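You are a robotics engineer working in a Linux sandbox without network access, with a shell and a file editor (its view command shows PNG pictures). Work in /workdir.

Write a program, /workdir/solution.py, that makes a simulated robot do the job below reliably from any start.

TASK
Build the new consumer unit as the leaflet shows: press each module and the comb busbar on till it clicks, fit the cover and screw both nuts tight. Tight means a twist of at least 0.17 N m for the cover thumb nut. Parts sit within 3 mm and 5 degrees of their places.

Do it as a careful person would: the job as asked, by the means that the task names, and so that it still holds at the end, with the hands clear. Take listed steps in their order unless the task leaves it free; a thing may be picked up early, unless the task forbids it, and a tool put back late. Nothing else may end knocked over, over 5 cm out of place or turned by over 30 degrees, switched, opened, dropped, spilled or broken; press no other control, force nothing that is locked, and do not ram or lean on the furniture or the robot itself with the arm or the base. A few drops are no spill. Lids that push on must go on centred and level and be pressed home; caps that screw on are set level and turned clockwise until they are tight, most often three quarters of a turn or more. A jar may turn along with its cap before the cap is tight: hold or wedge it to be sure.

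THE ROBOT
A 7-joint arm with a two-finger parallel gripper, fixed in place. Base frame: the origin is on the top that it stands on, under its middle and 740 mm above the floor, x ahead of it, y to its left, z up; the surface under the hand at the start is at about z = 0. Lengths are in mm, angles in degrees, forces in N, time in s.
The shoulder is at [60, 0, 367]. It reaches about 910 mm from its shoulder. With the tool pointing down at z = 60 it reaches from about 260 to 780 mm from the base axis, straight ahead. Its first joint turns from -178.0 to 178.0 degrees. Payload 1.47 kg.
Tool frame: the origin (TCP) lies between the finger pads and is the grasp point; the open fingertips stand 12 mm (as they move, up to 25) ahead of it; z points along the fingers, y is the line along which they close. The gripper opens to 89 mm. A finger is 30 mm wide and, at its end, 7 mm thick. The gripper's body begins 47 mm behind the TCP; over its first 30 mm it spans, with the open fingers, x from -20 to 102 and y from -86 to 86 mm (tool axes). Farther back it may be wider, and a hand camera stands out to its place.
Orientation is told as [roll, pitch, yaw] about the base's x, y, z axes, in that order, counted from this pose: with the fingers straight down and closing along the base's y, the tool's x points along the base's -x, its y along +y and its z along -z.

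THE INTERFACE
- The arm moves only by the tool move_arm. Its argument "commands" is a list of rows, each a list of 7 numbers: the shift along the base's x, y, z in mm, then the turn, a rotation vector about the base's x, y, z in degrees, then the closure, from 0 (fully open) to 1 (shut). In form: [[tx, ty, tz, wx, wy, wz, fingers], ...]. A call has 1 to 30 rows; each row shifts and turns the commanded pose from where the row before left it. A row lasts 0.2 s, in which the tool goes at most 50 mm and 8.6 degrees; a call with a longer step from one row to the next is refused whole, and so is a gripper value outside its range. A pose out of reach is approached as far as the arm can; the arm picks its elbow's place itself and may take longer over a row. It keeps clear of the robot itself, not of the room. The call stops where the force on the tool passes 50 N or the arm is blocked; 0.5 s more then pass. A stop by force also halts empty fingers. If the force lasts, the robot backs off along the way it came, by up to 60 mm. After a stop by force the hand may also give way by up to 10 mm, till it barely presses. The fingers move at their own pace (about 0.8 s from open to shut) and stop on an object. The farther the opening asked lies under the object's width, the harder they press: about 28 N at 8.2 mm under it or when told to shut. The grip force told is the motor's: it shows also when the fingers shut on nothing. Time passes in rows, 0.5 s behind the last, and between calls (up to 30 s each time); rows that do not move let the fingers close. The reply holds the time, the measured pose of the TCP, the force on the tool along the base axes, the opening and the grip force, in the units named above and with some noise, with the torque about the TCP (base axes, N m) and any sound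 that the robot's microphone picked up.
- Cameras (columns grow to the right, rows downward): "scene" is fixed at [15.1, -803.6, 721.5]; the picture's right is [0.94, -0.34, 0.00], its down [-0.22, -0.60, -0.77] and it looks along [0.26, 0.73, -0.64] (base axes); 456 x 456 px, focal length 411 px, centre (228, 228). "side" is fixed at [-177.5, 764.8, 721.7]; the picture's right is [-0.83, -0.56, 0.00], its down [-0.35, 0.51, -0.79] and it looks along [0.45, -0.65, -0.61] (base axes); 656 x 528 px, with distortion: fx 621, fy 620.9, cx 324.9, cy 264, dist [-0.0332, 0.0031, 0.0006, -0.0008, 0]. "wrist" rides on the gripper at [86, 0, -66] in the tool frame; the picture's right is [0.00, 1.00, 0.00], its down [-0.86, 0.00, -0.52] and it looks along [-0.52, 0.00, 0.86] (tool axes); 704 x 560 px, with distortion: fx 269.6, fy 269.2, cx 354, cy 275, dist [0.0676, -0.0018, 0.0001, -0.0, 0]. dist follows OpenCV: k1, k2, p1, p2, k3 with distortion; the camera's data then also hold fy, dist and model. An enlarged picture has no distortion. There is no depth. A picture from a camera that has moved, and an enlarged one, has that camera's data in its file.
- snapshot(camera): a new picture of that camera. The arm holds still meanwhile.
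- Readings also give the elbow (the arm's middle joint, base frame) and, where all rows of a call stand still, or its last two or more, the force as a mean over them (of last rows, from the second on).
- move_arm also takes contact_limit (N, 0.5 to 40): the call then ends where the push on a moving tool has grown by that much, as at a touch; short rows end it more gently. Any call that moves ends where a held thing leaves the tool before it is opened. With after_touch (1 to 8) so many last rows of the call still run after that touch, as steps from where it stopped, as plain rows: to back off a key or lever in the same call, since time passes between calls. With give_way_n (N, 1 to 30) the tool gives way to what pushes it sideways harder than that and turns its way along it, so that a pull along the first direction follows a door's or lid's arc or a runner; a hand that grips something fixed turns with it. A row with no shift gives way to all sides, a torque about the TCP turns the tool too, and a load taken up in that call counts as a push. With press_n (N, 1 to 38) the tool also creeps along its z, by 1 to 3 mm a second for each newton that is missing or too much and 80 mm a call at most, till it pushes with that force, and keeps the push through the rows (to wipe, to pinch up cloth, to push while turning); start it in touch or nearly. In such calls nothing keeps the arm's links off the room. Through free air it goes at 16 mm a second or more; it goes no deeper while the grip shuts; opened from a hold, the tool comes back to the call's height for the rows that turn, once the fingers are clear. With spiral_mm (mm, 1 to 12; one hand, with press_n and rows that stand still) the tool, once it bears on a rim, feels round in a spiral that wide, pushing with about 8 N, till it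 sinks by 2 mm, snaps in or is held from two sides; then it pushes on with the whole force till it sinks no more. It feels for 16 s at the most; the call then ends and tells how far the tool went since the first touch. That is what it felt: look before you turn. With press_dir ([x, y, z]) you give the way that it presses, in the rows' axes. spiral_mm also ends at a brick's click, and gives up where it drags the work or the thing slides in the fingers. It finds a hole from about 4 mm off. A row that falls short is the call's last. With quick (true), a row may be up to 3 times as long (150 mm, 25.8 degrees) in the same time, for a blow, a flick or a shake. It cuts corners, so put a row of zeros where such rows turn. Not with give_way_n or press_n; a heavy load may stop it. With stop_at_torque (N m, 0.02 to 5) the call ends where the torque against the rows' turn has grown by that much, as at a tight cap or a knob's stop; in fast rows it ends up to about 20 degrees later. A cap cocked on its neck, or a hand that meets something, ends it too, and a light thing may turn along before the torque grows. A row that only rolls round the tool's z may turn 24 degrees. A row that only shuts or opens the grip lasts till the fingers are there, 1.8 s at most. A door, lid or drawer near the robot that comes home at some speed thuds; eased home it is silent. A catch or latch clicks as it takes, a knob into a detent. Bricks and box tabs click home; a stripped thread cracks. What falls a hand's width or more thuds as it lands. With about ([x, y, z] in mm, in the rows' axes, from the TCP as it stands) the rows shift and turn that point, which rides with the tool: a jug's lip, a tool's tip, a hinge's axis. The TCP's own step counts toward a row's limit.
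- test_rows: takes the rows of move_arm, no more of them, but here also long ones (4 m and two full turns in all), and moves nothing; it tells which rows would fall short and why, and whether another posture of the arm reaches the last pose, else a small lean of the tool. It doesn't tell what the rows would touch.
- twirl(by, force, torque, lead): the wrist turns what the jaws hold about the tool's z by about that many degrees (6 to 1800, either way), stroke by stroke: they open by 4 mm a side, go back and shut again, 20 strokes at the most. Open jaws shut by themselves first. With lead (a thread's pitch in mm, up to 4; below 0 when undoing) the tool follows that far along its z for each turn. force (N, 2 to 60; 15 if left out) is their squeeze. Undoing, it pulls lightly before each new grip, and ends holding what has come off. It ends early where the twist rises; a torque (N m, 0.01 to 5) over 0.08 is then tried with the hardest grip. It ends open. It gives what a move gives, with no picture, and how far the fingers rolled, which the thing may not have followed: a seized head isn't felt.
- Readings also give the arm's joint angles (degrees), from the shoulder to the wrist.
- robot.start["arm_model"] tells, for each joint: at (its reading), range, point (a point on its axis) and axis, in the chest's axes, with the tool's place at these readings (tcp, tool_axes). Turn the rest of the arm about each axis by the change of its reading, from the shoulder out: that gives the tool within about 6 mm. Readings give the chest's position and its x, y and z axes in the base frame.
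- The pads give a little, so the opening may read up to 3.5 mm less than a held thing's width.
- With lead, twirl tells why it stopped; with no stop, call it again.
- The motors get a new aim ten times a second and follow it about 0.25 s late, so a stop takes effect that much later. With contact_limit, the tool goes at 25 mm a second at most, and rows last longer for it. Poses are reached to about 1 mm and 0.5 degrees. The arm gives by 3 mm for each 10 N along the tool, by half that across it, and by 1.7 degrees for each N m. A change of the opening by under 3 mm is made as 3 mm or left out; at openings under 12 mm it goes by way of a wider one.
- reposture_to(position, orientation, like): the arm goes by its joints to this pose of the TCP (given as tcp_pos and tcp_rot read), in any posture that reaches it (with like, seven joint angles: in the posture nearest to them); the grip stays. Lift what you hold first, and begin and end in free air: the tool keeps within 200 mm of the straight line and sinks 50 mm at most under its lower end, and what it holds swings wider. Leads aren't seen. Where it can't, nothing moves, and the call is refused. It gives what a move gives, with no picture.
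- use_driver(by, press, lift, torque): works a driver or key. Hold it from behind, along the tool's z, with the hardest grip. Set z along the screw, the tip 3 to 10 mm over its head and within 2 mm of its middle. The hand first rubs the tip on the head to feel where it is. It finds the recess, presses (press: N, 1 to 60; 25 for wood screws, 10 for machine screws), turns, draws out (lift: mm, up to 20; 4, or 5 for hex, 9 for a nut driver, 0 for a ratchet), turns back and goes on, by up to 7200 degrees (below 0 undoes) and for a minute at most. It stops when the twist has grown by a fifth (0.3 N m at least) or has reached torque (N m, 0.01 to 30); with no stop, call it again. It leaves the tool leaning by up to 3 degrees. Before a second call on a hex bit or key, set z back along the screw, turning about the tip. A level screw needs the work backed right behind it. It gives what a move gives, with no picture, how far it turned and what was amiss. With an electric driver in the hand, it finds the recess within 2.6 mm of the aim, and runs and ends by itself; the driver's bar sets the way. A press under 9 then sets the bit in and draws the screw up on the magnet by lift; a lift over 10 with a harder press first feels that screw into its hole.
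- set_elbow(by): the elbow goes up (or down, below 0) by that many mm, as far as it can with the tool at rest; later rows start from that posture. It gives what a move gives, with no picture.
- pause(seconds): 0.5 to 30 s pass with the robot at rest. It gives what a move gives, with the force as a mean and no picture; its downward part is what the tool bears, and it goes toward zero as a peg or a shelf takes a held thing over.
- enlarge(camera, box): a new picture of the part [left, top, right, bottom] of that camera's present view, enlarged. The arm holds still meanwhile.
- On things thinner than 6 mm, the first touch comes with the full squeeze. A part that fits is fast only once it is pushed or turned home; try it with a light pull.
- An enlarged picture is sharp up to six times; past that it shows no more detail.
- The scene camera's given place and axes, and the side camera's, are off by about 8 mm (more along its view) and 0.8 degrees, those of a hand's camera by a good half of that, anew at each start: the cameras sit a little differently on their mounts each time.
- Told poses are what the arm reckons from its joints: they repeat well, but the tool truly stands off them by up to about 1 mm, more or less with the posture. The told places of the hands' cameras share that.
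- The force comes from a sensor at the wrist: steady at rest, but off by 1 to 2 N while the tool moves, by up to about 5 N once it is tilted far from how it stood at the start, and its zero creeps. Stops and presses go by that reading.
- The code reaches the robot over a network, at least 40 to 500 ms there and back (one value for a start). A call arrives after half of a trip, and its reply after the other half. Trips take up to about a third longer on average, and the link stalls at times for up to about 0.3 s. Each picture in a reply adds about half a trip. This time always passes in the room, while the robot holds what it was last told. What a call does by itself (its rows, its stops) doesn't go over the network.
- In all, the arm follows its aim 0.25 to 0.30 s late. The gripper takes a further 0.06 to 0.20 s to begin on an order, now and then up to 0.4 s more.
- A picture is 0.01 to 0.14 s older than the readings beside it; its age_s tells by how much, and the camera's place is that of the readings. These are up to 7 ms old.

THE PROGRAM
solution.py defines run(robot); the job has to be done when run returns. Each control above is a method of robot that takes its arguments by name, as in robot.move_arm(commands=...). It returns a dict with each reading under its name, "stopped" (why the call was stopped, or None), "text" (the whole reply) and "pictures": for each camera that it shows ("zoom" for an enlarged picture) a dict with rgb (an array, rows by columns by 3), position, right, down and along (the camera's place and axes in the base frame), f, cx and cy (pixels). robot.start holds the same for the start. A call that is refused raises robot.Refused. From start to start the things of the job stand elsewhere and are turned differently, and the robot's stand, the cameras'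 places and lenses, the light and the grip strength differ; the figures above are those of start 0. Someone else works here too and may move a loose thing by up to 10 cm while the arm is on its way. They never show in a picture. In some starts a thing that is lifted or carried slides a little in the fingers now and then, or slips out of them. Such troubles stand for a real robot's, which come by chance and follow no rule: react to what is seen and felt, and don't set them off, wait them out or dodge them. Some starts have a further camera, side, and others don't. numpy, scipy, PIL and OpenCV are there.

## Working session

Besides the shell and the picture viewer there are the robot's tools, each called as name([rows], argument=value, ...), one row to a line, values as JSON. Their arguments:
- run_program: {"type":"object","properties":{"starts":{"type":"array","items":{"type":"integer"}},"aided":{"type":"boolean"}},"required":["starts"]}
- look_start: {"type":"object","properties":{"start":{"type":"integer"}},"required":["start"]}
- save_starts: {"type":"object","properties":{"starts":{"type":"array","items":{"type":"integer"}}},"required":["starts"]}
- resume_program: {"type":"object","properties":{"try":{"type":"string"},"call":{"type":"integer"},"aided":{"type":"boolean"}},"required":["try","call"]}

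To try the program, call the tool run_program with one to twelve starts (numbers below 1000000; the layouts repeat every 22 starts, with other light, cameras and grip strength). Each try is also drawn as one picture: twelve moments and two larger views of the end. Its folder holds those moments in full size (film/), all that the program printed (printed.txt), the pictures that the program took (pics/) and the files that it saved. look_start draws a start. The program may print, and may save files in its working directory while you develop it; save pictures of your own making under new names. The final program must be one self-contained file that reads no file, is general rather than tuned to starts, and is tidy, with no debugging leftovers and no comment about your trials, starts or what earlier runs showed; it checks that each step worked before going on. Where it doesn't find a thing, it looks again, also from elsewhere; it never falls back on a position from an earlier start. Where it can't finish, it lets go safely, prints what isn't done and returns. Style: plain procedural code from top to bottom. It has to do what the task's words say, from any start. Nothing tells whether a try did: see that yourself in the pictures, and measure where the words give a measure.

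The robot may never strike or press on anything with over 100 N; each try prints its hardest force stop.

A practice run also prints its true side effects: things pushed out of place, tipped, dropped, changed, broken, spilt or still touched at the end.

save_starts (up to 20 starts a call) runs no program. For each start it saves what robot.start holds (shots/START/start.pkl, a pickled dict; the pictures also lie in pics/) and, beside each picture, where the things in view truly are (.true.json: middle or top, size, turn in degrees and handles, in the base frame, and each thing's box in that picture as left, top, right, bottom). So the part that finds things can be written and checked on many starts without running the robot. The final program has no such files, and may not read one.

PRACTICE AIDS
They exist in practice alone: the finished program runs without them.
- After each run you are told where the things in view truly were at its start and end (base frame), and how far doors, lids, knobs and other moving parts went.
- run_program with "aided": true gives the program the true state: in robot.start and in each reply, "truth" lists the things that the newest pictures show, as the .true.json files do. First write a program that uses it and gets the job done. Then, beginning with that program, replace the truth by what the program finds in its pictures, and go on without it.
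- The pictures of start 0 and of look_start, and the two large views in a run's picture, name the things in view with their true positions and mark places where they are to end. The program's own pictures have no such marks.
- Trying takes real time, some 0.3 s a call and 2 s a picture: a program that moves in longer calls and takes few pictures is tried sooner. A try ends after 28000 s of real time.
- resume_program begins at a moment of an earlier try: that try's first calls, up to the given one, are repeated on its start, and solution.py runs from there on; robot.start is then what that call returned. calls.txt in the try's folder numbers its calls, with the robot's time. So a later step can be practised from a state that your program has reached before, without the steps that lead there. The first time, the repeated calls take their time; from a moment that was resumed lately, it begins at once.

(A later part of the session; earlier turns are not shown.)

```bash
cd /workdir && cat src/g_steps.py src/f_motion.py
```

```text
# ---------------------------------------------------------------- getting to know the bench

def begin(robot):
    things.clear()
    things.update(make_parts())
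    add_fixture('pedestal', [box((-215, 141), (-130, 219), (70, 101), 'slate'), disc(0, 0, 110, (0, 70), 'slate'),
                             disc(-90, 180, 45, (101, 1200), 'slate')])
    add_fixture('column', [disc(60, 0, 65, (101, 430), 'white')])
    prepare_parts()
    state.update(held=None, heard='', built=['unit'], shunned=[], missed=[], closure=0.0,
                 mount=np.eye(4), height_slack=10, bench=np.array([[0, 0, -1e3]]))
    note(robot.start)
    picture = robot.start['pictures']['wrist']
    state['lens'] = lens_of(picture)
    state['camera_offset'] = picture['position'] - (state['tool'] @ CAMERA_ON_TOOL)[:3, 3]


def same_way(thing, T, model):
    """The blanking module looks alike both ways round: of its two poses, take the one that is like the model pose."""
    if thing['name'] == BLANK and model is not None and T[:3, 1] @ model[:3, 1] < 0:
        return T @ turn(z=180)
    return T


def find(thing, views, least, centre=(250, 0), radius=900, fallen=False):
    """Search the views for a thing around a place, and keep its pose if it shows. A fallen one may lie on top of others."""
    known = obstacles(thing) if thing['name'] == 'block' else scenery(thing)
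    cell = (3 if radius > 400 else 2) * (2 if size_of(thing) > 200 else 1)
    sure, T = search(thing, make_map(views, known, centre, radius, cell), known)
    log('find', thing, T, sure)
    if fallen and sure < PLAIN:
        around_unit = [other for other in known if other['name'] not in state['built']]
        score, other = search(thing, make_map(views, around_unit, centre, radius, cell), known, fallen)
        log('fallen', thing, other, score)
        sure, T = surest([(sure, T), (0.82 * score, other)])
    if sure > least:
        thing['pose'] = same_way(thing, T, thing['pose'])
        if in_block(thing, T):
            things['block']['pose'] = T @ shift(z=-8)
    return sure > least


def find_large_things(views):
    pixels = np.vstack([view['image'][:400:4, ::4].reshape(-1, 3) for view in views])
    state['white'] = np.median(pixels[pixels.min(1) > np.percentile(pixels.min(1), 91)], 0)
    state['bench'] = find_bench(make_map(views, scenery(), (250, 0), 950, 6))
    large = [things[name] for name in ('unit', 'leaflet', 'cover')]
    for thing in large:
        thing['pose'] = None
    for thing in large:
        find(thing, views, SURE / 3)


def mark_stands():
    """Modules that stand in a row do so in a slotted stand, which is in the hand's way as well."""
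    loose = [things[name] for name in MODULES if name not in state['built']]
    upright = [module for module in loose if module['pose'] is not None and module['pose'][2, 2] > 0.9]
    while upright:
        T = upright[0]['pose'] @ shift(z=-upright[0]['pose'][2, 3])
        places = apply(inv(T), [module['pose'][:3, 3] for module in upright])
        in_row = (np.abs(places[:, 0]) < 165) & (np.abs(places[:, 1]) < 8 + 0.1 * np.abs(places[:, 0]))
        if in_row.sum() > 1:
            row = places[in_row][np.argsort(places[in_row, 0])]
            frame = T @ shift(*row[0, :2]) @ turn(z=np.degrees(np.arctan2(*(row[-1] - row[0])[1::-1])))
            add_fixture(f'stand {len(things)}', [box((-24, np.ptp(row[:, 0]) + 24), 51, (0, 22), 'pine')], frame, False)
            for module in itertools.compress(upright, in_row):
                module['pose'] = same_way(module, module['pose'], T)
        upright = [module for module, taken in zip(upright, in_row) if not taken]


def take_stock(views):
    """Search views of the whole bench for everything that is still loose. Sure finds come first, lest a false one hide them."""
    sought = [thing for thing in things.values() if 'rests' in thing and thing['name'] not in state['built'] + ['block']]
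    for least in (SURE, 0.7 * SURE):
        sought = [thing for thing in sought if not find(thing, views, least)]
    mark_stands()


def calibrate(robot):
    """Find the unit's exact pose and the camera's true place on the hand, from pictures all round it. Gives whether they fit."""
    base, views = things['unit'], []
    for joints in viewpoints(base, 6):
        travel(robot, joints)
        views.append(look(robot, around(base, 15)))
    from_afar = base['pose']
    find(base, views, 0, middle(base), 400)
    starts = [T @ shift(x, y) for T in (from_afar, base['pose']) for x in (0, 7, -7) for y in (0, 7, -7)]
    for yaws in ((0, 180), (0, 180), (0,), (0,)):
        trials = [dict(base, pose=shift(*T[:2, 3]) @ turn(z=heading(T) + yaw)) for T in starts for yaw in yaws]
        reaches = (14, 12, 10, 8, 6, 5, 4, 3, 2, 2, 1.5, 1, 1)
        fits = [fit(trial, views, scenery(base), (10, 10, 0.5, 0.1, 0.1, 3), reaches, mount_slack=(6, 0.7)) for trial in trials]
        base['pose'], edges, state['mount'] = max(fits, key=lambda found: found[1])
        starts = [base['pose']]
        log('calibration', [round(float(f[1]), 2) for f in fits], state['mount'][:3, 3], rotvec(state['mount'][:3, :3]), base['pose'][:3, 3], heading(base['pose']))
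    state.update({'height_slack': 0.1} if edges > 0.63 else {'mount': np.eye(4)})
    return edges > 0.63


def mark_wall():
    """Keep out of what lies beyond the bench's back edge."""
    T, steps = things['unit']['pose'], np.arange(300, 900, 10)
    on_bench = bench_margin(apply(T, steps[:, None] * [0, 1, 0])) > 0
    back = steps[on_bench].max(initial=400)
    log('wall', back)
    add_fixture('wall', [box(1500, (back, back + 80), (0, 1500))], T, False)


def explore(robot):
    """Find everything on the bench; look again from elsewhere while the unit can't be made out."""
    lift(robot, 400)
    for radius in (440, 330, 520):
        views = survey(robot, radius)
        find_large_things(views)
        if things['unit']['pose'] is not None and calibrate(robot):
            break
    else:
        raise RuntimeError("the unit's base can't be made out")
    take_stock(views)
    mark_wall()
    if things['block']['pose'] is None:
        find(things['block'], views, 0.5)


# ---------------------------------------------------------------- moving and looking

def note(reply):
    """Keep a reply's readings; a held part rides with the tool."""
    state['tool'] = pose(Rotation.from_euler('xyz', reply['tcp_rot'], degrees=True).as_matrix(), reply['tcp_pos']) @ DOWN
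    state['joints'], state['gap'] = np.array(reply['joint angles']), reply['finger_gap']
    state['heard'] += ' '.join(line for line in reply['text'].splitlines() if line.startswith('heard'))
    if state['held']:
        state['held']['pose'] = state['tool'] @ state['held']['in_hand']
    return reply


def glide(robot, T, speed=150, rest=0, **options):
    """Move the tool straight to the pose T."""
    offset, twist = T[:3, 3] - state['tool'][:3, 3], rotvec(T[:3, :3] @ state['tool'][:3, :3].T)
    count = min(30 - rest, 1 + int(max(np.linalg.norm(offset) / (0.2 * speed), np.linalg.norm(twist) / 6)))
    rows = [[*offset / count, *twist / count, state['closure']]] * count + [[0] * 6 + [state['closure']]] * rest
    return note(robot.move_arm(commands=np.array(rows).tolist(), **options))


def settle(robot, T, tolerance=0.45):
    """Close in on the pose T. The joints move in small jerks, so a small error is only half corrected at a time."""
    for _ in range(4):
        distance, angle = apart(T, state['tool'])
        if distance < tolerance and angle < tolerance:
            break
        share, now = (1 if max(distance, angle) > 1.5 else 0.5), state['tool']
        step = pose(rot(*share * rotvec(T[:3, :3] @ now[:3, :3].T)) @ now[:3, :3], now[:3, 3] + share * (T - now)[:3, 3])
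        glide(robot, step, 60, rest=1)


def set_gap(robot, gap):
    state['closure'] = float(np.clip(1 - gap / 88.7, 0, 1))
    return note(robot.move_arm(commands=[[0] * 6 + [state['closure']]] * 3))


def check_hold():
    """Raise if the part that should be in the hand has left it."""
    if state['held'] and state['gap'] < state['held']['width'] - 5:
        state['held'] = None
        raise RuntimeError('it slipped out of the fingers')


def lift(robot, height):
    """Raise the hand, and what it holds, straight up to a height."""
    low = lowest(hand_shape(state['gap']), state['tool'])
    if state['held']:
        low = min(low, lowest(state['held']['solid'], state['held']['pose']))
    glide(robot, shift(z=max(0, height - low)) @ state['tool'], 80, rest=2)


def swing(robot, joints):
    """Go to a posture by the joints, in pieces short enough to keep to the straight way between the postures."""
    ahead = list(np.linspace(state['joints'], joints, 2 + int(span(state['joints'], joints) / 70)))
    while len(ahead) > 1:
        T = arm(ahead[1][None])[0][0]
        angles = Rotation.from_matrix((T @ DOWN)[:3, :3]).as_euler('xyz', degrees=True)
        try:
            reply = note(robot.reposture_to(position=T[:3, 3].tolist(), orientation=angles.tolist(), like=ahead[1].tolist()))
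        except robot.Refused:
            if span(*ahead[:2]) > 6:
                ahead.insert(1, np.mean(ahead[:2], 0))
                continue
            reply = glide(robot, T)
        check_hold()
        if apart(T, state['tool'])[0] > 15:
            raise RuntimeError(f"the arm stopped on its way ({reply['stopped']})")
        ahead.pop(0)


def travel(robot, joints):
    for posture in route(state['joints'], joints, state['gap'], state['held']):
        swing(robot, posture)


def look(robot, points=None):
    """An enlarged picture from the hand camera that holds the given points, or the middle of its view."""
    size, frame = np.array([704, 560]), np.array([[140, 40], [630, 432]])
    if points is not None:
        uv = project(state['lens'], state['tool'] @ CAMERA_ON_TOOL @ state['mount'], points).clip(0, size)
        half = size / 2 * np.clip(((np.ptp(uv, axis=0) + 16) / size).max(), 0.18, 1)
        frame = ((uv.min(0) + uv.max(0)) / 2).clip(half, size - half) + [-half, half]
    picture = robot.enlarge(camera='wrist', box=frame.round().astype(int).ravel().tolist())['pictures']['zoom']
    axes = Rotation.from_matrix(np.c_[picture['right'], picture['down'], picture['along']]).as_matrix()
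    told = pose(axes, picture['position'] - state['camera_offset'])
    hand = {'shape': hand_shape(state['gap'])[:-2], 'pose': told @ inv(CAMERA_ON_TOOL)}
    return {'image': cv2.GaussianBlur(picture['rgb'].astype(np.float32), (0, 0), 0.8), 'K': lens_of(picture),
            'told': told, 'hand': [hand], 'likeness': {}}


def lens_of(picture):
    fx, fy = picture['f'], picture.get('fy', picture['f'])
    return np.array([[fx, 0, picture['cx'] - 0.5], [0, fy, picture['cy'] - 0.5], [0, 0, 1]])


def around(thing, margin):
    """The corners of a thing's box, widened on the level by a margin."""
    points = apply(thing['pose'], corners(bounds(thing['shape']).reshape(1, 6)))
    return (points[:, None] + margin * np.array([[1, 0, 0], [-1, 0, 0], [0, 1, 0], [0, -1, 0]])).reshape(-1, 3)


def survey(robot, radius):
    """Pictures of the whole bench, from a ring high above it."""
    cameras = np.array([shift(x=JOINT_POINTS[0, 0]) @ turn(z=bearing) @ shift(radius, 0, 500) @ turn(x=180)
                        for bearing in range(-120, 91, 30)])
    stops, costs = postures(cameras @ inv(CAMERA_ON_TOOL))
    views = []
    for joints in stops[np.isfinite(costs)][::-1 if state['tool'][1, 3] > 0 else 1]:
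        travel(robot, joints)
        views.append(look(robot))
    return views
```

```bash
cd /workdir && cat src/d_detect.py
```

```text
# ---------------------------------------------------------------- finding things

def tone(rgb):
    """Red against blue, green against both, and lightness, as logarithms."""
    return np.log(rgb + 8) @ np.array([[1, -0.5, 1 / 3], [0, 1, 1 / 3], [-1, -0.5, 1 / 3]], np.float32)


def likeness(view, paint):
    """How well each pixel of a view suits a paint, from 0 to 255. Shade makes a paint darker, and a little bluer."""
    if paint == EDGE and paint not in view['likeness']:
        slope = np.hypot(*np.gradient(np.log(view['image'].mean(2) + 8)))
        view['likeness'][paint] = cv2.convertScaleAbs(255 * cv2.GaussianBlur((40 * slope).clip(0, 1) ** 2, (0, 0), 1))
    if paint not in view['likeness']:
        wanted, wooden = tone(RGB[paint]), paint <= PAINT['groove']
        if wooden:
            spread = (0.11, 0.04, 0.5 if paint == PAINT['wood'] else 0.25)
        else:
            spread = (0.075, 0.035, 0.33) + np.hypot(*wanted[:2]) * np.array([0.25, 0.14, 0])
        off = tone(view['image'] * np.float32(200 / state['white'])) - np.float32(wanted)
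        off[..., 0] -= off[..., 0].clip(0 if wooden else -0.11, 0)
        off /= np.float32(spread)
        off[..., 2] = np.maximum(off[..., 2], off[..., 2] * (0.2 if paint == PAINT['black'] else 0.65))
        value = (1 + (off ** 2).sum(2) / 6) ** -3
        view['likeness'][paint] = cv2.convertScaleAbs(value * (255 if wooden else 255 - likeness(view, PAINT['wood'])))
    return view['likeness'][paint]


def usual(paint):
    """The likeness to a paint that a pixel has by chance."""
    return 0.06 if np.hypot(*tone(RGB[paint])[:2]) > 0.4 and paint > PAINT['groove'] else 0.3


def free_pixels(view, things):
    """1 where a view shows none of the things, else 0."""
    mask, camera = np.ones(view['image'].shape[:2], np.float32), camera_of(view)
    for thing in things + view['hand']:
        for row in thing['shape']:
            points = apply(thing['pose'], corners(row[None]))
            depth = (points - camera[:3, 3]) @ camera[:3, 2]
            if depth.max() > 10:
                uv = project(view['K'], camera, points + np.maximum(10 - depth, 0)[:, None] * camera[:3, 2])
                cv2.fillConvexPoly(mask, cv2.convexHull(uv.round().astype(np.int32)), 0)
    return mask


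def top_view(thing, rest):
    """A resting thing from above: patches (paint, area, sample points), points on its rim, and a ring of points around it."""
    points = apply(rest, corners(thing['shape']))
    step = max(1.5, np.ptp(points, axis=0).max() / 70)
    x, y = np.meshgrid(*[np.arange(points[:, k].min() - 7 * step, points[:, k].max() + 7 * step, step) for k in (0, 1)])
    eye = np.array([0, 0, 1e5])
    rays = unit(np.c_[x.ravel(), y.ravel(), 0 * x.ravel()] - eye)
    depth, paint, owner = trace([{'shape': thing['shape'], 'pose': rest}], eye, rays)
    random, patches = np.random.default_rng(0), []
    for p in np.unique(paint[owner == 0]):
        cells = np.flatnonzero(cv2.erode(((owner == 0) & (paint == p)).reshape(x.shape).astype(np.uint8), np.ones((2, 2))))
        if len(cells) > 3 and (p == thing['paint'] or p not in (PAINT['grey'], PAINT['brass'], PAINT['copper'])):
            some = random.permutation(cells)[:int(1.2 * len(cells) ** 0.5)]
            patches.append((p, len(cells) * step ** 2, eye + depth[some, None] * rays[some]))
    away = cv2.distanceTransform((owner != 0).reshape(x.shape).astype(np.uint8), cv2.DIST_L2, 3)
    ring = random.permutation(np.flatnonzero((away > 2.5) & (away < 5)))[:36]
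    ring = np.c_[x.ravel()[ring], y.ravel()[ring], np.full(len(ring), max(points[:, 2].min(), 0))]
    rim = random.permutation(np.flatnonzero((owner == 0) & cv2.dilate(away, np.ones((3, 3))).ravel().astype(bool)))[:60]
    return patches, eye + depth[rim, None] * rays[rim], ring


def bench_margin(points):
    """How far inside the bench's outline points lie."""
    return -(points[..., :2] @ state['bench'][:, :2].T + state['bench'][:, 2]).max(-1)


def find_bench(chart):
    """The rectangle round the wide stretches of wood near the robot, as the equations of its sides."""
    wood = cv2.morphologyEx((layer(chart, PAINT['wood'], 0)[0] > 0.4).astype(np.uint8), cv2.MORPH_OPEN, np.ones((3, 3)))
    labels = cv2.connectedComponents(cv2.morphologyEx(wood, cv2.MORPH_CLOSE, np.ones((7, 7))))[1]
    sizes = np.bincount(labels[(labels > 0) & (np.linalg.norm(chart['grid'], axis=2) < 600)])
    top = chart['grid'][np.isin(labels, np.flatnonzero(sizes > 0.05 * sizes.max()))]
    return ConvexHull(cv2.boxPoints(cv2.minAreaRect(top))).equations


def make_map(views, known, centre, radius, cell):
    """A square of the bench, with each view's pixels that the known things leave free."""
    ticks = np.arange(-radius, radius, cell)
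    grid = np.stack(np.meshgrid(centre[0] + ticks, centre[1] + ticks), 2).astype(np.float32)
    return {'views': views, 'free': [free_pixels(view, known) for view in views], 'grid': grid, 'cell': cell,
            'bench': bench_margin(grid) > 15, 'layers': {}}


def layer(chart, paint, z):
    """The mean and the least likeness to a paint, over the views, of the map's points at height z."""
    key = (paint, 4 * round(z / 4))
    if key not in chart['layers']:
        grid, cell = chart['grid'], chart['cell']
        least = np.ones(grid.shape[:2], np.float32)
        total, count = 0.4 * usual(paint) * least, 0.5 * least
        for view, free in zip(chart['views'], chart['free']):
            camera = inv(camera_of(view))
            warp = view['K'] @ np.c_[cell * camera[:3, :2], apply(camera, [*grid[0, 0], key[1]])]
            value, shown = (cv2.warpPerspective(image, warp, grid.shape[:2], flags=cv2.INTER_LINEAR | cv2.WARP_INVERSE_MAP)
                            for image in (likeness(view, paint) / np.float32(255), free))
            total, count, least = total + value * shown, count + shown, np.minimum(least, value + 1 - shown)
        chart['layers'][key] = total / count, np.where(count > 1, least, 0.4)
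    return chart['layers'][key]


def guesses(thing, rest, chart, fallen):
    """The likeliest poses of a thing in one resting pose, with scores. A toppled module may lie on white: its rim tells it."""
    patches, rim, ring = top_view(thing, rest)
    cell, size, radius = chart['cell'], len(chart['grid']), np.linalg.norm(ring[:, :2], axis=1).max()
    paint, area, body = max(patches, key=lambda patch: patch[1])
    rough = cv2.blur(layer(chart, paint, np.median(body[:, 2]))[0], (int(1.6 * radius / cell) | 1,) * 2)
    likely = (rough > 0.4 * area / (1.6 * radius) ** 2) & chart['bench']
    stride = 2 if likely.sum() > 5000 and radius > 40 else 1
    v, u = np.nonzero(likely[::stride, ::stride])
    if not len(u):
        return []
    at, yaws = (v * size + u) * stride, np.arange(0, 360, 7.5)
    cos, sin = np.cos(np.radians(yaws))[:, None], np.sin(np.radians(yaws))[:, None]

    def mean(points, paint, kind):
        offsets = [np.round((x * sin + y * cos) / cell) * size + np.round((x * cos - y * sin) / cell) for x, y, _ in points]
        return sum(layer(chart, paint, z)[kind].take(at + offset.astype(int), mode='clip')
                   for offset, z in zip(offsets, points[:, 2])) / len(points)

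    if fallen and thing['name'] in TOGGLES and rest[2, 2] < 0.5:
        scores = area ** 0.35 * (np.log(0.03 + mean(rim, EDGE, 0)) - 0.7 * np.log(0.03 + mean(body, EDGE, 0)) - 0.5)
    else:
        scores = area ** 0.35 * np.log(1.03 - mean(ring, paint, 1))
    for p, extent, points in patches:
        scores += extent ** 0.35 * np.log((0.03 + mean(points, p, 0)) / (0.02 + usual(p)))
    places, found = chart['grid'].reshape(-1, 2)[at], []
    for _ in range(5):
        k, i = np.unravel_index(scores.argmax(), scores.shape)
        found.append((scores[k, i], shift(*places[i]) @ turn(z=yaws[k]) @ rest))
        alike = np.cos(np.radians(yaws - yaws[k])) > (-2 if thing['shape'][:, 7].all() else 0.5)
        scores[np.ix_(alike, np.linalg.norm(places - places[i], axis=1) < 0.6 * radius)] = -np.inf
    return found


def agreement(thing, views, others):
    """How well the views' colours suit a thing at its pose, from 0 to 1; small paints count for much, a hidden thing for little.

    Modules differ in little but their toggles, so a toggle has to show its own colour, and more of it than of any other.
    """
    sums, counts, shown, toggle = np.zeros((len(RGB), len(RGB))), np.zeros(len(RGB)), 0.0, TOGGLES.get(thing['name'])
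    for view in views:
        camera, K = camera_of(view), view['K']
        uv = project(K, camera, apply(thing['pose'], corners(thing['shape'])))
        u, v = (a.ravel().round().astype(int) for a in np.meshgrid(*np.linspace(uv.min(0), uv.max(0), 45).T))
        rays = unit(np.c_[u, v, np.ones(len(u))] @ inv(K).T) @ camera[:3, :3].T
        depth, paint, _ = trace([thing], camera[:3, 3], rays)
        seen = np.isfinite(depth) & (u >= 0) & (v >= 0) & (u < view['image'].shape[1]) & (v < view['image'].shape[0])
        seen[seen] = depth[seen] < trace(others + view['hand'], camera[:3, 3], rays[seen])[0]
        shown = max(shown, seen.sum() / max(np.isfinite(depth).sum(), 1))
        for p in np.unique(paint[seen]):
            cells = seen & (paint == p)
            counts[p] += cells.sum()
            for q in ({*TOGGLES.values()} - {PAINT['black']} if p == toggle else set()) | {p}:
                sums[p, q] += likeness(view, q)[v[cells], u[cells]].sum() / 255
    counts[PAINT['copper']] = 0
    weights, means = counts ** 0.35 * (counts > 0.004 * counts.sum()), sums / np.maximum(counts, 1)[:, None]
    identity = 1 if not toggle else means[toggle, toggle] / max(0.15, means[toggle].max()) if weights[toggle] else 0.4
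    return identity * min(1, 2 * shown) * np.exp(weights @ np.log(0.03 + means.diagonal()) / max(weights.sum(), 1))


def best_views(thing, views, count=3):
    """The views that show a thing largest and most of it."""
    def worth(view):
        camera, size = camera_of(view), np.array(view['image'].shape[1::-1])
        uv = project(view['K'], camera, apply(thing['pose'], corners(thing['shape'])))
        return ((uv > 0) & (uv < size * (1, 0.9))).all(1).mean() * view['K'][0, 0] / np.linalg.norm(camera[:3, 3] - middle(thing))
    return sorted(views, key=worth, reverse=True)[:count]


def in_block(thing, T):
    """The busbar stands upright on the bench only in its grooved block."""
    return thing['name'] == 'busbar' and T[2, 2] > 0.95 and T[2, 3] < 40


def on_white(thing, T):
    """Whether a module at T has toppled into the unit's base, which is as white as itself."""
    toppled = thing['name'] in TOGGLES and T[2, 2] < 0.5
    return bool(toppled and (np.abs(apply(inv(things['unit']['pose']), T[:3, 3])[:2]) < (150, 90)).all())


def misfit(thing, T, others):
    """How far a thing at T stands inside another, off the bench or in the air, in tenths of its size."""
    height, worst = lowest(thing['solid'], T), max(-clearance(thing['solid'], T, others)[0], 25 - bench_margin(T[:3, 3]))
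    if thing['name'] != 'leaflet':
        worst = max(worst, -height, min(height - 8, clearance(thing['solid'], T, obstacles(thing))[0]))
    elif T[:2, 2] @ T[:2, 3] > 0:
        return np.inf  # the leaflet has to face the robot
    return max(worst, 0) / max(8, size_of(thing) / 10)


def doubt(thing):
    """Grows with each time that the hand has gone for a thing near its pose in vain."""
    return sum(0.15 * np.exp(-(np.linalg.norm(middle(thing) - place) / 60) ** 2) for place in state['missed'])


def judge(thing, T, views, others, reach, fallen=False):
    """Fit a thing that rests about at T; a fallen one may lie higher, and lean. Gives how sure it is (0 to 1), and the pose."""
    trial = dict(thing, pose=T, ridges=on_white(thing, T))
    if in_block(thing, T):
        trial['shape'] = np.vstack([thing['shape'], shifted(things['block']['shape'], (0, 0, -8))])
    views = best_views(trial, views)
    slack = (reach, reach, reach, 6, 6, 6) if fallen else (reach, reach, state['height_slack'], 0.3, 0.3, 6)
    trial['pose'], edges, _ = fit(trial, views, others, slack, reach * np.array([1, 0.8, 0.6, 0.4, 0.3]))
    against = doubt(trial) + misfit(thing, trial['pose'], others) ** 3
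    return np.sqrt(edges * agreement(trial, views, others)) / (1 + against), trial['pose']


def surest(finds):
    return max(finds, key=lambda found: found[0])


def polish(thing, found, views, others, reach, fallen):
    """Try a find again turned and shifted a little, and end for end, for as long as that makes it surer."""
    step, sides = size_of(thing) / 9, [(1, 0), (-1, 0), (0, 1), (0, -1)]
    nudges = [shift(x * step, y * step) @ turn(z=yaw) for x, y in [(0, 0)] + sides for yaw in (-15, 0, 15)]
    if fallen:
        nudges += [shift(z=step), shift(z=-step)] + [turn(20 * x, 20 * y) for x, y in sides]
    for _ in range(5 if fallen else 3):
        sure, T = found
        centre = pose(rot(z=heading(T)), middle(dict(thing, pose=T)))
        poses = [centre @ nudge @ inv(centre) @ T for nudge in nudges] + [T @ turn(z=180)] * (thing['name'] in TOGGLES)
        found = surest([found] + [judge(thing, trial, views, others, reach, fallen) for trial in poses])
        if found[0] < sure + 0.03:
            break
    return found


def search(thing, chart, others, fallen=False):
    """A thing's likeliest pose on a map, and how sure that is; while there is doubt, the runners-up are polished too."""
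    reach, poses = max(2 * chart['cell'], size_of(thing) / 14), [] if thing['pose'] is None else [thing['pose']]
    heights = {12, 28, max(40, 4 * round(thing['seats'][0][2, 3] / 4))} if fallen else {0}
    for rest, height in itertools.product(thing['rests'], heights):
        poses += [T for score, T in guesses(thing, shift(z=height) @ rest, chart, fallen) if score > -3]
    finds = [judge(thing, T, chart['views'], others, reach, fallen) for T in poses if misfit(thing, T, others) < 1]
    best = (0.0, None)
    for _ in range(4):
        if finds and best[0] < PLAIN:
            found = surest(finds)
            finds = [other for other in finds if max(apart(other[1], found[1])) > 6]
            best = surest([best, polish(thing, found, chart['views'], others, reach, fallen)])
    return best
```

```bash
cd /workdir && cat src/e_plan.py; cat src/x_press.py; cat t332.py t332b.py
```

```text
# ---------------------------------------------------------------- the arm and its paths

JOINT_POINTS = np.array([[60, 0, 367], [60, 0, 367], [60, 0, 660], [112.5, 0, 660],
                         [35, 0, 1002.5], [35, 0, 1002.5], [-41, 0, 1099.5]])
JOINT_LIMITS = np.array([[-171, -112, -171, 1, -173, -91, -169], [171, 114, 171, 179.5, 173, 174, 169]])
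# The wrist as usual, flipped either way, and flipped with the elbow aside, which reaches nearest to the robot.
SEEDS = np.array([[0, 5, 0, 115, 0, 60, 0], [0, 5, 0, 115, 140, -60, 0], [0, 5, 0, 115, -140, -60, 0],
                  [-60, 17, 65, 150, 145, -35, 0], [60, 17, -65, 150, -145, -35, 0]])
TOOL_AT_ZERO = pose(rot(z=180), (-41, 0, 1249.3))
CAMERA_ON_TOOL = pose(rot(z=90) @ rot(x=-31.13), (86.41, 0, -66.13))
DOWN = turn(y=180)
TRAVEL_HEIGHT = 120


def arm(joints):
    """Tool poses, joint points and joint axes for rows of joint angles."""
    T, points, axes = np.tile(np.eye(4), (len(joints), 1, 1)), [], []
    for i, point in enumerate(JOINT_POINTS):
        axis = np.eye(3)[2 - i % 2]
        points.append(T[:, :3, :3] @ point + T[:, :3, 3])
        axes.append(T[:, :3, :3] @ axis)
        T[:, :3, :3] = T[:, :3, :3] @ Rotation.from_rotvec(joints[:, i, None] * axis, degrees=True).as_matrix()
        T[:, :3, 3] = points[-1] - T[:, :3, :3] @ point
    return T @ TOOL_AT_ZERO, np.stack(points, 1), np.stack(axes, 1)


def solve(tools, seeds):
    """Joint angles for the tool poses, and what each posture costs; inf if it fails. The elbow leans aside as in the seeds."""
    joints, ease = np.array(seeds, float), np.ones((len(seeds), 7))
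    lean = np.sin(np.radians(joints[:, 1:3])).prod(1)
    ease[:, 2] = 0.05 + 4 * np.abs(lean)
    for _ in range(35):
        T, points, axes = arm(joints)
        sin, cos = np.sin(np.radians(joints[:, 1:3])), np.cos(np.radians(joints[:, 1:3]))
        twist = Rotation.from_matrix(tools[:, :3, :3] @ T[:, :3, :3].transpose(0, 2, 1)).as_rotvec()
        error = np.c_[tools[:, :3, 3] - T[:, :3, 3], 200 * twist, 100 * (lean - sin.prod(1))]
        leaning = np.pad(100 * cos * sin[:, ::-1], ((0, 0), (1, 4)))[..., None]
        J = np.concatenate([np.cross(axes, T[:, None, :3, 3] - points), 200 * axes, leaning], 2) * ease[..., None]
        step = np.degrees(J @ np.linalg.solve(J.transpose(0, 2, 1) @ J + 50 * np.eye(7), error[..., None]))[..., 0] * ease
        joints += step * np.minimum(1, 25 / np.abs(step).max(1, keepdims=True).clip(1e-9))
        joints[:, :6], joints[:, 6] = joints[:, :6].clip(*JOINT_LIMITS[:, :6]), (joints[:, 6] + 180) % 360 - 180
    off_column = np.linalg.norm(points[:, 4, :2] - JOINT_POINTS[0, :2], axis=1) - 150
    margin = np.c_[np.minimum(joints - JOINT_LIMITS[0], JOINT_LIMITS[1] - joints), off_column / 2].clip(-1)
    cost = (joints[:, 4] / 110) ** 2 + np.exp(-margin / 8).sum(1) + np.exp(-np.abs(joints[:, 5]) / 10) + 4 * np.abs(lean)
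    return joints, np.where((np.linalg.norm(error[:, :6], axis=1) < 0.5) & (margin.min(1) >= 0), cost, np.inf)


def postures(tools):
    """The best elbow-up posture for each tool pose, and its cost. Postures that have led to trouble cost more."""
    wrist = tools[:, :3, 3] - 240 * tools[:, :3, 2] - JOINT_POINTS[0]
    facing = np.degrees(np.arctan2(wrist[:, 1], wrist[:, 0]))[:, None] * np.eye(7)[0]
    joints, cost = solve(np.tile(tools, (len(SEEDS), 1, 1)), (facing + SEEDS[:, None]).reshape(-1, 7))
    cost += sum(0.8 * np.exp(-(span(joints, tried['posture']) / 20) ** 2) for tried in state['shunned'])
    best = cost.reshape(len(SEEDS), -1).argmin(0) * len(tools) + np.arange(len(tools))
    return joints[best], cost[best]


def lowest(shape, poses):
    return (poses[..., 2, :3] @ corners(shape).T).min(-1) + poses[..., 2, 3]


def link_gaps(joints):
    """How far the forearm and the wrist's housings keep off everything, the robot's shoulder too, in these postures."""
    _, points, axes = arm(joints)
    centres = [points[:, 3] + share * (points[:, 4] - points[:, 3]) for share in (0, 0.35, 0.7)]
    centres += [points[:, 5] + side * axes[:, 5] for side in (-30, 30)] + [points[:, 6] - back * axes[:, 6] for back in (50, 100)]
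    gaps = clearance(box(45, 45, 45)[None], [shift(*point) for point in np.vstack(centres)], obstacles(things['column']))
    housings = [points[:, 5] + a * axes[:, 5] - points[:, 1] - b * axes[:, 1] for a in (-60, 60) for b in (-60, 60)]
    heights, off_shoulder = np.array(centres)[:, :, 2] - 45, np.linalg.norm(housings, axis=2) - 135
    return np.vstack([gaps.reshape(len(centres), -1), heights, off_shoulder]).min(0)


def span(a, b):
    """How far apart two postures are; the joints near the hand count for less."""
    return np.abs((b - a) * (1, 1, 1, 1, 0.6, 0.6, 0.3)).max(-1)


def ease(path, part, clear):
    """Cut a laden way into short, and so slow, legs, and bend it to keep the part low and well inside the bench's edges."""
    def strain(stops):
        joints = np.vstack([np.linspace(a, b, 5) for a, b in zip(stops, stops[1:])])
        poses = arm(joints)[0] @ part['in_hand']
        load = lowest(part['solid'], poses).clip(TRAVEL_HEIGHT + 10) / 100 + 8 * np.exp(-bench_margin(poses[:, :3, 3]) / 120)
        return (load[1:] + load[:-1]) @ np.linalg.norm(np.diff(np.c_[poses[:, :3, 3], 2 * joints], axis=0), axis=1) ** 1.3

    path = np.vstack([path[0]] + [np.linspace(a, b, 2 + int(span(a, b) / 25))[1:] for a, b in zip(path, path[1:])])
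    random = np.random.default_rng(0)
    for k in list(range(1, len(path) - 1)) * 120:
        trial = path[k - 1:k + 2].copy()
        trial[1] += random.random() ** 2 * (trial.mean(0) - trial[1] + random.normal(0, (5, 5, 0, 8, 8, 8, 8)))
        trial[1] = trial[1].clip(*JOINT_LIMITS)
        if strain(trial) < strain(path[k - 1:k + 2]) and clear(*trial[:2]) and clear(*trial[1:]):
            path[k] = trial[1]
    return path


def route(start, goal, gap, part=None):
    """Postures that lead from one posture to another, above the bench's things and around the tall ones."""
    bodies = [(hand_shape(gap), np.eye(4))] + ([(part['solid'], part['in_hand'])] if part else [])

    def gaps(joints):
        tools = arm(joints)[0]
        heights = np.min([lowest(shape, tools @ T) for shape, T in bodies], 0) - TRAVEL_HEIGHT + 35
        rooms = np.min([clearance(shape, tools @ T, obstacles(part)) for shape, T in bodies], 0)
        return np.c_[heights, rooms, link_gaps(joints) + 8]

    def clear(a, b):
        joints = np.linspace(a, b, int(span(a, b) / 2.5) + 2)
        near_ends = [end - 3 + 0.1 * np.abs(joints - q).max(1, keepdims=True) for end, q in zip(ends, (start, goal))]
        return (gaps(joints) > np.minimum(*near_ends).clip(None, 20)).all()

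    ends, random = gaps(np.array([start, goal])), np.random.default_rng()
    trees, path = [[[start]], [[goal]]], [start, goal] if clear(start, goal) else None
    for n in range(800):
        if path:
            break
        stray = min(2, 0.3 + n / 80) * random.normal((0, -5, 0, 0, 0, 0, 0), (15, 15, 0, 18, 20, 20, 30))
        aim = (start + random.random(7) * (goal - start) + stray).clip(*JOINT_LIMITS)
        branch = min(trees[n % 2], key=lambda way: span(way[-1], aim))
        tip = branch[-1] + (aim - branch[-1]) * min(1, 30 / span(branch[-1], aim))
        if clear(branch[-1], tip):
            trees[n % 2].append(branch + [tip])
            rest = min(trees[1 - n % 2], key=lambda way: span(way[-1], tip))
            if clear(tip, rest[-1]):
                path = (branch + [tip] + rest[::-1])[::1 - 2 * (n % 2)]
    if path is None:
        raise RuntimeError('there is no clear way for the arm')
    stops = [path[0]]
    while len(path) > 1:
        path = path[next(k for k in range(len(path) - 1, 0, -1) if k == 1 or clear(path[0], path[k])):]
        stops.append(path[0])
    return (ease(stops, part, clear) if part else stops)[1:]


# ---------------------------------------------------------------- grips and carries

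def make_grips(part, zones):
    """The ways to grip a part. A zone is the box between the pads, its turn, the axis along which they close, and their offsets.

    Each grip has the tool's pose in the part's frame, the width gripped, and a cost that falls with the area held.
    """
    found, depths = [], (-4, -1.5, 1, 3, 5, 7.5, 12, 17)
    for index, (zone, frame, axis, sideways) in enumerate(zones):
        ends, across = zone[:6].reshape(2, 3), np.eye(3)[axis]
        width = np.ptp(ends[:, axis])
        patch = np.array(list(itertools.product(*[[0] if k == axis else np.linspace(-0.46, 0.46, 12) for k in range(3)])))
        patch = apply(frame, ends.mean(0) + patch * np.ptp(ends, axis=0))
        first = np.array([0, 0, -1.0] if axis < 2 else [1.0, 0, 0])
        base = frame @ pose(np.c_[np.cross(across, first), across, first], ends.mean(0))
        for flip, lean, depth, aside in itertools.product((0, 180), range(0, 360, 15), depths, sideways):
            T = base @ turn(z=flip) @ turn(y=lean) @ shift(aside, 0, depth - fingertip(width))
            on_pad = apply(inv(T), patch) - (0, 0, fingertip(width))
            held = (np.abs(on_pad[:, 0]) < 14) & (on_pad[:, 2] < -0.5) & (on_pad[:, 2] > -35)
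            area = held.mean() * np.prod(np.ptp(ends, axis=0)) / width
            if area > 35:
                lever = np.linalg.norm(patch[held].mean(0) - bounds(part['shape']).mean(0))
                found.append((T, width, index, 150 / area + abs(on_pad[held, 0].mean()) / 25 + lever / 60))
    grips = dict(zip(('tool', 'width', 'zone', 'cost'), map(np.array, zip(*found))))
    free = np.zeros(len(found), bool)
    for width in set(grips['width']):
        some = grips['width'] == width
        free[some] = clearance(hand_shape(width + 4), grips['tool'][some], [dict(part, pose=np.eye(4))], 3.0) > 1.6
    return chosen_grips(grips, free)


def chosen_grips(grips, chosen):
    return {key: values[chosen] for key, values in grips.items()}


def prepare(name, seats, stages, lean, seating_zones, other_zones):
    """Give a part its seats in the unit's frame, the stops on the way down to them, and its grips.

    It is seated with a grip on a seating zone, in which the tool leans by the given angle at most.
    """
    part, grips = things[name], make_grips(things[name], seating_zones + other_zones)
    part.update(seats=seats, stages=stages, lean=lean, grips=dict(grips, seating=grips['zone'] < len(seating_zones)))


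def prepare_parts():
    for name, (x, ways, colour) in MODULES.items():
        half, offsets = 9 * ways - 0.2, (-8.5, 0, 8.5)
        nose, flanks = (box(half, 22.5, (47, 65.8)), turn(), 1, offsets), (box(half, 22.5, (25, 65.8)), turn(), 0, offsets)
        shoulders = [(box(half, (24 * s, 43 * s), (0, 45.9)), turn(), 2, offsets) for s in (-1, 1)]
        prepare(name, [shift(x, 0, 29.1)], [(2, 14), (0.2, 8)] if colour else [(2, 26), (0, 8)], 8, [nose], [flanks] + shoulders)
    offsets = (-14, -10, -5, 0, 5, 10, 14)
    tab = (box(7.8, (-15.6, 3.9), (13, 22.3)), turn(), 0, offsets)
    others = [(box(7.8, (-24.4, 1.1), (7, 11)), turn(x=-28.7), 1, offsets),
              (box(7.8, (-15.6, 5.75), (8.3, 12.7)), turn(), 1, offsets),
              (box(7.8, (-15.6, -5.75), (8.3, 22.3)), turn(), 0, offsets),
              (box(7.8, 3, (0, 22.3)), turn(), 2, (0,))]
    prepare('busbar', [shift(18, -34.9, 66.7)], [(0, 30), (0, 12)], 20, [tab], others)
    prepare('cover', [shift(z=25.8)], [(0, 45), (0, 18)], 50, [(box(20, (38.1, 53.8), (67, 81.2)), turn(), 1, (0,))], [])
    for name, x in NUTS.items():
        centred = [(box(8, 12.5, (11, 20.2)), turn(z=yaw), 1, (0,)) for yaw in range(0, 180, 30)]
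        aside = [(box(8, 12.5, (7.6, 20.2)), turn(z=yaw), 1, (-12, -7, 7, 12)) for yaw in range(0, 180, 30)]
        prepare(name, [shift(x, 0, 92.4) @ turn(z=yaw) for yaw in range(0, 360, 30)], [(0, 30), (0, 14)], 8, centred, aside)


def grip_costs(tools, widths, others):
    """What the tool poses cost for their lean, their tightness and being like earlier tries; inf where the hand doesn't fit."""
    costs = np.where(tools[:, 2, 2] < -0.2, (np.degrees(np.arccos(np.clip(-tools[:, 2, 2], -1, 1))) / 50) ** 2, np.inf)
    for T in (tried['tool'] for tried in state['shunned']):
        turned = 2 - tools[:, :3, 2] @ T[:3, 2] - np.abs(tools[:, :3, 1] @ T[:3, 1])
        costs += 0.8 * np.exp(-(np.linalg.norm(tools[:, :3, 3] - T[:3, 3], axis=1) / 40) ** 2 - turned / 0.1)
    for width, slack in itertools.product(set(widths), (0, 8)):
        hand, some = hand_shape(width + slack), np.flatnonzero((widths == width) & np.isfinite(costs))
        height = lowest(hand, tools[some])
        costs[some] += np.where(height > 1.2, 0.5 / height.clip(1), np.inf)
        some = some[height > 1.2]
        room = clearance(hand, tools[some], others, 12.0)
        costs[some] += np.where(room > 1.2, 1.5 / room.clip(1), np.inf)
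    return costs


def ways_out(T, joints, grip, width, part):
    """Paths from the tool pose T up to free air: a bare one for the open hand, with its gap, and a laden one."""
    resting, others = dict(part, pose=T @ inv(grip)), obstacles(part)
    outward = np.r_[T[:2, 3] - JOINT_POINTS[0, :2], 0]
    up, back = np.array([0, 0, 1.0]), -T[:3, 2]
    easy = up + 0.7 * unit(outward) * np.sign(450 - np.linalg.norm(outward))
    bends = [(20 * up, up), (20 * up, back), (20 * up, easy), (5 * up, back)]
    bends += [(rot(z=yaw) @ (25, 0, 8), easy) for yaw in range(0, 360, 45)]
    rise = TRAVEL_HEIGHT - min(lowest(hand_shape(width), T), lowest(part['solid'], resting['pose']))
    ways, snug = {'posture': joints, 'tool': T}, min(1, clearance(hand_shape(width + 4), T, [resting], 3.0)[0] - 0.5)
    for corner, direction in bends:
        if direction[2] < 0.4 or (corner[:2].any() and 'bare' not in ways):
            continue
        hover = corner + direction / direction[2] * max(rise - corner[2], 25)
        tools = np.array([shift(*step) @ T for step in [*np.linspace(0, corner, 3), *np.linspace(corner, hover, 14)[1:]]])
        load = clearance(part['solid'], tools @ inv(grip), others, 3.0)
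        laden = ('laden' not in ways and load.min() > min(1, load[0]) - 1.5
                 and clearance(hand_shape(width), tools, others, 3.0).min() > 1.2)
        gaps = [gap for gap in (width + 20, width + 13, width + 8) if 'bare' not in ways and gap < 88
                and clearance(hand_shape(gap), tools, others, 9.0).min() > (1.2 if gap < width + 9 else 4)
                and clearance(hand_shape(gap), tools, [resting], 3.0).min() > snug and lowest(hand_shape(gap), T) > 1]
        if gaps or laden:
            path, cost = solve(tools, np.tile(joints, (len(tools), 1)))
            smooth = np.abs(np.diff(path, axis=0)).max() < 15 and np.ptp(path[:, 4]) < 60
            if np.isfinite(cost).all() and smooth and link_gaps(path).min() > 12:
                way = {'corner': shift(*corner), 'hover': shift(*hover), 'joints': path[-1]}
                ways.update({'bare': way, 'gap': gaps[0]} if gaps else {}, **{'laden': way} if laden else {})
        if 'bare' in ways and 'laden' in ways:
            return ways
    return None


def plan_carry(part, grips, targets):
    """Choose one of the grips and one of the target poses for a part, with the ways to take it and to set it down."""
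    others, held = obstacles(part), state['held'] is part
    if not held and len(grips['tool']):
        grips = dict(grips, cost=grips['cost'] + grip_costs(part['pose'] @ grips['tool'], grips['width'], others))
        grips = chosen_grips(grips, np.isfinite(grips['cost']))
    if not len(grips['tool']) or not targets:
        return None
    starts, effort = (state['joints'][None], 0) if held else postures(part['pose'] @ grips['tool'])
    tools = (np.array([T for T, _ in targets])[:, None] @ grips['tool']).reshape(-1, 4, 4)
    target_of, grip_of = np.divmod(np.arange(len(tools)), len(grips['tool']))
    rough = (np.array([cost for _, cost in targets])[:, None] + grips['cost'] + effort).ravel()
    rank = rough + np.where(tools[:, 2, 2] < -0.2, 2 + 2 * tools[:, 2, 2], np.inf)
    order, picks = np.argsort(rank)[:min(6000, np.isfinite(rank).sum())], {}
    for first in range(0, len(order), 300):
        batch = order[first:first + 300]
        total = rough[batch] + grip_costs(tools[batch], grips['width'][grip_of[batch]], others)
        batch, total = batch[np.isfinite(total)], total[np.isfinite(total)]
        if not len(batch):
            continue
        joints, effort = postures(tools[batch])
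        total += effort + np.abs(joints - starts[grip_of[batch]]).max(1) / 400
        if part['name'] in NUTS:
            total += np.abs(joints[:, 6] - 80) / 60  # from here the wrist has room for its strokes
        for k in np.argsort(total)[:min(40, np.isfinite(total).sum())]:
            i = grip_of[batch[k]]
            grip, width = grips['tool'][i], grips['width'][i]
            if i not in picks:
                picks[i] = held or ways_out(part['pose'] @ grip, starts[i], grip, width, part)
            place = picks[i] and ways_out(tools[batch[k]], joints[k], grip, width, part)
            if place:
                return {'grip': grip, 'width': width, 'seating': grips['seating'][i], 'pick': picks[i], 'place': place,
                        'target': targets[target_of[batch[k]]][0]}
    return None


def spot_costs(part, points):
    """What places on the bench cost for being cramped, awkward to reach, near its edge or near earlier tries."""
    radius, size = np.linalg.norm(points[:, :2] - JOINT_POINTS[0, :2], axis=1), size_of(part) / 2
    room = clearance(box(1, 1, (0, 150))[None], [shift(*point) for point in points], obstacles(part), 300.0) - size
    margin = bench_margin(points) - size
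    costs = 50 / room.clip(15, 90) + (15 - room).clip(0) / 10 + 130 / margin.clip(20, 250) + np.abs(radius - 440) / 300
    for tried in state['shunned']:
        costs += 0.8 * np.exp(-(np.linalg.norm(points[:, :2] - tried['tool'][:2, 3], axis=1) / 70) ** 2)
    return costs, (room > 15) & (radius > 290) & (radius < 600) & (margin > 40)


def free_spots(part):
    """Places on the bench with room around them, within easy reach, and their costs; the best few."""
    points = np.stack(np.meshgrid(np.arange(-600, 700, 30), np.arange(-700, 700, 30), [0]), 3).reshape(-1, 3)
    costs, free = spot_costs(part, points)
    costs = np.where(free, costs + np.linalg.norm(points - middle(part), axis=1) / 600, np.inf)
    spots = []
    while len(spots) < 4 and np.isfinite(costs).any():
        spots.append((points[costs.argmin()], costs.min()))
        costs[np.linalg.norm(points - spots[-1][0], axis=1) < 80] = np.inf
    return spots


def plan_aside(part, grips):
    """A carry that leaves a part on a free spot of the bench: upright if it can be, else with its top away from the robot.

    A part that sits askew in the hand may have to be let go just over the bench, or as it hangs.
    """
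    spots = free_spots(part)
    rests = [T for T in sorted(part['rests'], key=lambda T: -round(T[2, 2], 1)) if lowest(part['shape'], T) < 1]
    if state['held']:
        hanging = DOWN @ part['in_hand']
        low = min(lowest(part['solid'], hanging), lowest(hand_shape(part['width']), DOWN) - 3)
        rests += [shift(z=4) @ T for T in rests] + [shift(z=-low) @ hanging]
    for rest in rests:
        targets = [(shift(*point) @ turn(z=yaw) @ rest, cost) for point, cost in spots for yaw in range(0, 360, 30)]
        plan = plan_carry(part, grips, [(T, cost - T[:2, 2] @ unit(T[:2, 3] - JOINT_POINTS[0, :2])) for T, cost in targets])
        if plan:
            return dict(plan, kind='aside')
    return None


def plan_slide(part):
    """A way to draw a part that can't be gripped where it lies along the bench, with the fingertips on its top."""
    T, centre, touches = part['pose'], middle(part), []
    tops = np.vstack([points[:16] for paint, _, points in top_view(part, T)[0] if paint == part['paint']])
    for top, yaw, lean in itertools.product(tops, range(0, 360, 30), range(-60, 61, 20)):
        tool = shift(*top + (0, 0, 2.5)) @ turn(z=yaw) @ DOWN @ turn(y=lean) @ shift(15 * np.sign(lean), 0, -fingertip(8))
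        touches.append((inv(T) @ tool, 0.0, False, 4 * np.linalg.norm((top - centre)[:2]) / size_of(part)))
    grips = dict(zip(('tool', 'width', 'seating', 'cost'), map(np.array, zip(*touches))))
    grips = chosen_grips(grips, clearance(hand_shape(20), grips['tool'], [dict(part, pose=np.eye(4))], 3.0) > 1.2)
    steps = np.array([rot(z=yaw) @ (50, 0, 0) for yaw in range(0, 360, 15)])
    paths = [shift(*share * step) @ T for step in steps for share in np.linspace(0, 1, 6)]
    gaps = clearance(part['solid'], paths, obstacles(part), 2.0)
    clear = (gaps.reshape(-1, 6).min(1) > gaps[0] - 1) & (bench_margin(centre + steps) > bench_margin(centre).clip(None, 60))
    costs = 5 * spot_costs(part, (centre + steps) * (1, 1, 0))[0]
    plan = plan_carry(part, grips, [(shift(*step) @ T, cost) for step, cost in zip(steps[clear], costs[clear])])
    return plan and dict(plan, kind='slide')


def held_grip(part):
    return {'tool': inv(part['in_hand'])[None], 'width': np.array([part['width']]),
            'seating': np.array([part['seating']]), 'cost': np.zeros(1)}


def plan_step(part):
    """The carry that takes a part to its seat; failing that, one that leaves it better placed on the bench."""
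    grips = held_grip(part) if state['held'] is part else part['grips']
    seating = grips['seating'] & (grips['tool'][:, 2, 2] < -np.cos(np.radians(part['lean'])))
    plan = plan_carry(part, chosen_grips(grips, seating), [(things['unit']['pose'] @ T, 0) for T in part['seats']])
    plan = dict(plan, kind='seat') if plan else plan_aside(part, grips)
    if plan is None and not state['held'] and lowest(part['solid'], part['pose']) < 4:
        plan = plan_slide(part)
    if plan is None:
        raise LookupError('there is no way to move it')
    return plan


def viewpoints(thing, count):
    """Postures that show a thing well from differing sides, in the order in which to visit them."""
    centre, distance, tools = middle(thing), 220 + 0.3 * size_of(thing), []
    for yaw, slope, far in itertools.product(range(0, 360, 30), (0, 20, 40), (1, 1.3)):
        camera = turn(z=yaw) @ turn(x=180 - slope) @ shift(z=-distance * far)
        tools.append(shift(*centre) @ camera @ inv(CAMERA_ON_TOOL))
    tools, hand = np.array(tools), hand_shape(88)
    tools = tools[(lowest(hand, tools) > TRAVEL_HEIGHT) & (clearance(hand, tools, obstacles()) > 30)]
    joints, costs = postures(tools)
    eyes = (tools @ CAMERA_ON_TOOL)[:, :3, 3]
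    marks = centre + 0.7 * (apply(thing['pose'], corners(bounds(thing['shape']).reshape(1, 6))) - centre)
    hidden = [np.mean(trace(scenery(thing), eye, unit(marks - eye))[0] < np.linalg.norm(marks - eye, axis=1) - 25)
              for eye in eyes]
    rays = unit(eyes - centre)
    costs += 4 * np.array(hidden) + np.linalg.norm(eyes - centre, axis=1) / distance + 2 * (1 - rays[:, 2])
    costs[(link_gaps(joints) < 20) | (joints[:, 3] > 170)] = np.inf
    chosen, last = [], state['joints']
    while len(chosen) < count and np.isfinite(costs).any():
        k = np.argmin(costs + np.abs(joints - last).max(1) / 300)
        chosen.append(joints[k])
        last = joints[k]
        costs += 2 * np.exp(-(np.linalg.norm(rays - rays[k], axis=1) / 0.4) ** 2)
        costs += 0.7 * np.exp(-((joints[:, 6] - last[6]) / 50) ** 2)
    return chosen


def run(robot):
    g = 1 - 35 / 88.7
    print('start', robot.start['tcp_pos'], robot.start['force'], robot.start['finger_gap'])
    for f in FORCES:
        r = robot.move_arm(commands=[[0] * 6 + [g]] * 6, press_n=f, press_dir=[0, 0, -1])
        print(f, r['time_s'], r['tcp_pos'], r['tcp_rot'], r['force'], r['finger_gap'], r['stopped'], 'snap' in r['text'])
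        if 'snap' in r['text']: break
    r = robot.move_arm(commands=[[0] * 6 + [g]] * 6, press_n=3, press_dir=[0, 0, -1])
    print(3, r['time_s'], r['tcp_pos'], r['force'])
from clean import *
V=picviews('039_start332'); fresh()
P,S=pickle.load(open('st/332.pkl','rb')); state.update(S)
for n,T in P.items():
    if n in things: things[n]['pose']=T
for n in MODULES:
    things[n]['seat']=things[n]['seats'][0]; things[n]['pose']=things['unit']['pose']@things[n]['seat']; state['built'].append(n)
b=things['busbar']; print(find(b,V[90:92],PLAIN,middle(b),200))
state.update(joints=np.zeros(7),gap=60,tool=np.eye(4))
things['block']['pose']=None
for k in range(5):
    p=plan_step(b); T=b['pose']@p['grip']; w=p['pick']
    print(p['kind'],p['width'],'gap',w['gap'],'tcp',T[:3,3],'z',T[:3,2],'y',T[:3,1],'corner',w['bare']['corner'][:3,3],'hover',w['bare']['hover'][:3,3],'cam',(w['bare']['hover']@T@CAMERA_ON_TOOL)[:3,3])
    print('   block gap',clearance(hand_shape(w['gap']),T,[dict(things['block'],pose=P['block'])]),'self',clearance(hand_shape(w['gap']),T,[b]),'low',lowest(hand_shape(w['gap']),T))
    state['shunned'].append(w)
from clean import *
V=picviews('039_start332'); fresh()
P,S=pickle.load(open('st/332.pkl','rb')); state.update(S)
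for n,T in P.items():
    if n in things: things[n]['pose']=T
mark_stands(); mark_wall()
b=things['block']; rnd=np.random.default_rng(1); W=V[:8]; told=[v['told'] for v in W]
for k in range(4):
    o=rnd.normal(0,1,3)*(k>0)
    for v,T in zip(W,told): v['told']=shift(*o)@T
    b['pose']=None; known=obstacles(b); chart=make_map(W,known,(250,0),900,3)
    print('off',o)
    for sc,G in guesses(b,b['rests'][0],chart,False):
        s,F=judge(b,G,W,known,120/14)
        print('  ',round(sc,1),middle(dict(b,pose=G)),round(heading(G)),'mis',round(misfit(b,G,known),2),'->',round(s,2),middle(dict(b,pose=F)),round(heading(F)))
    s,F=search(b,chart,known); print(s,None if F is None else F[:3,3])
```

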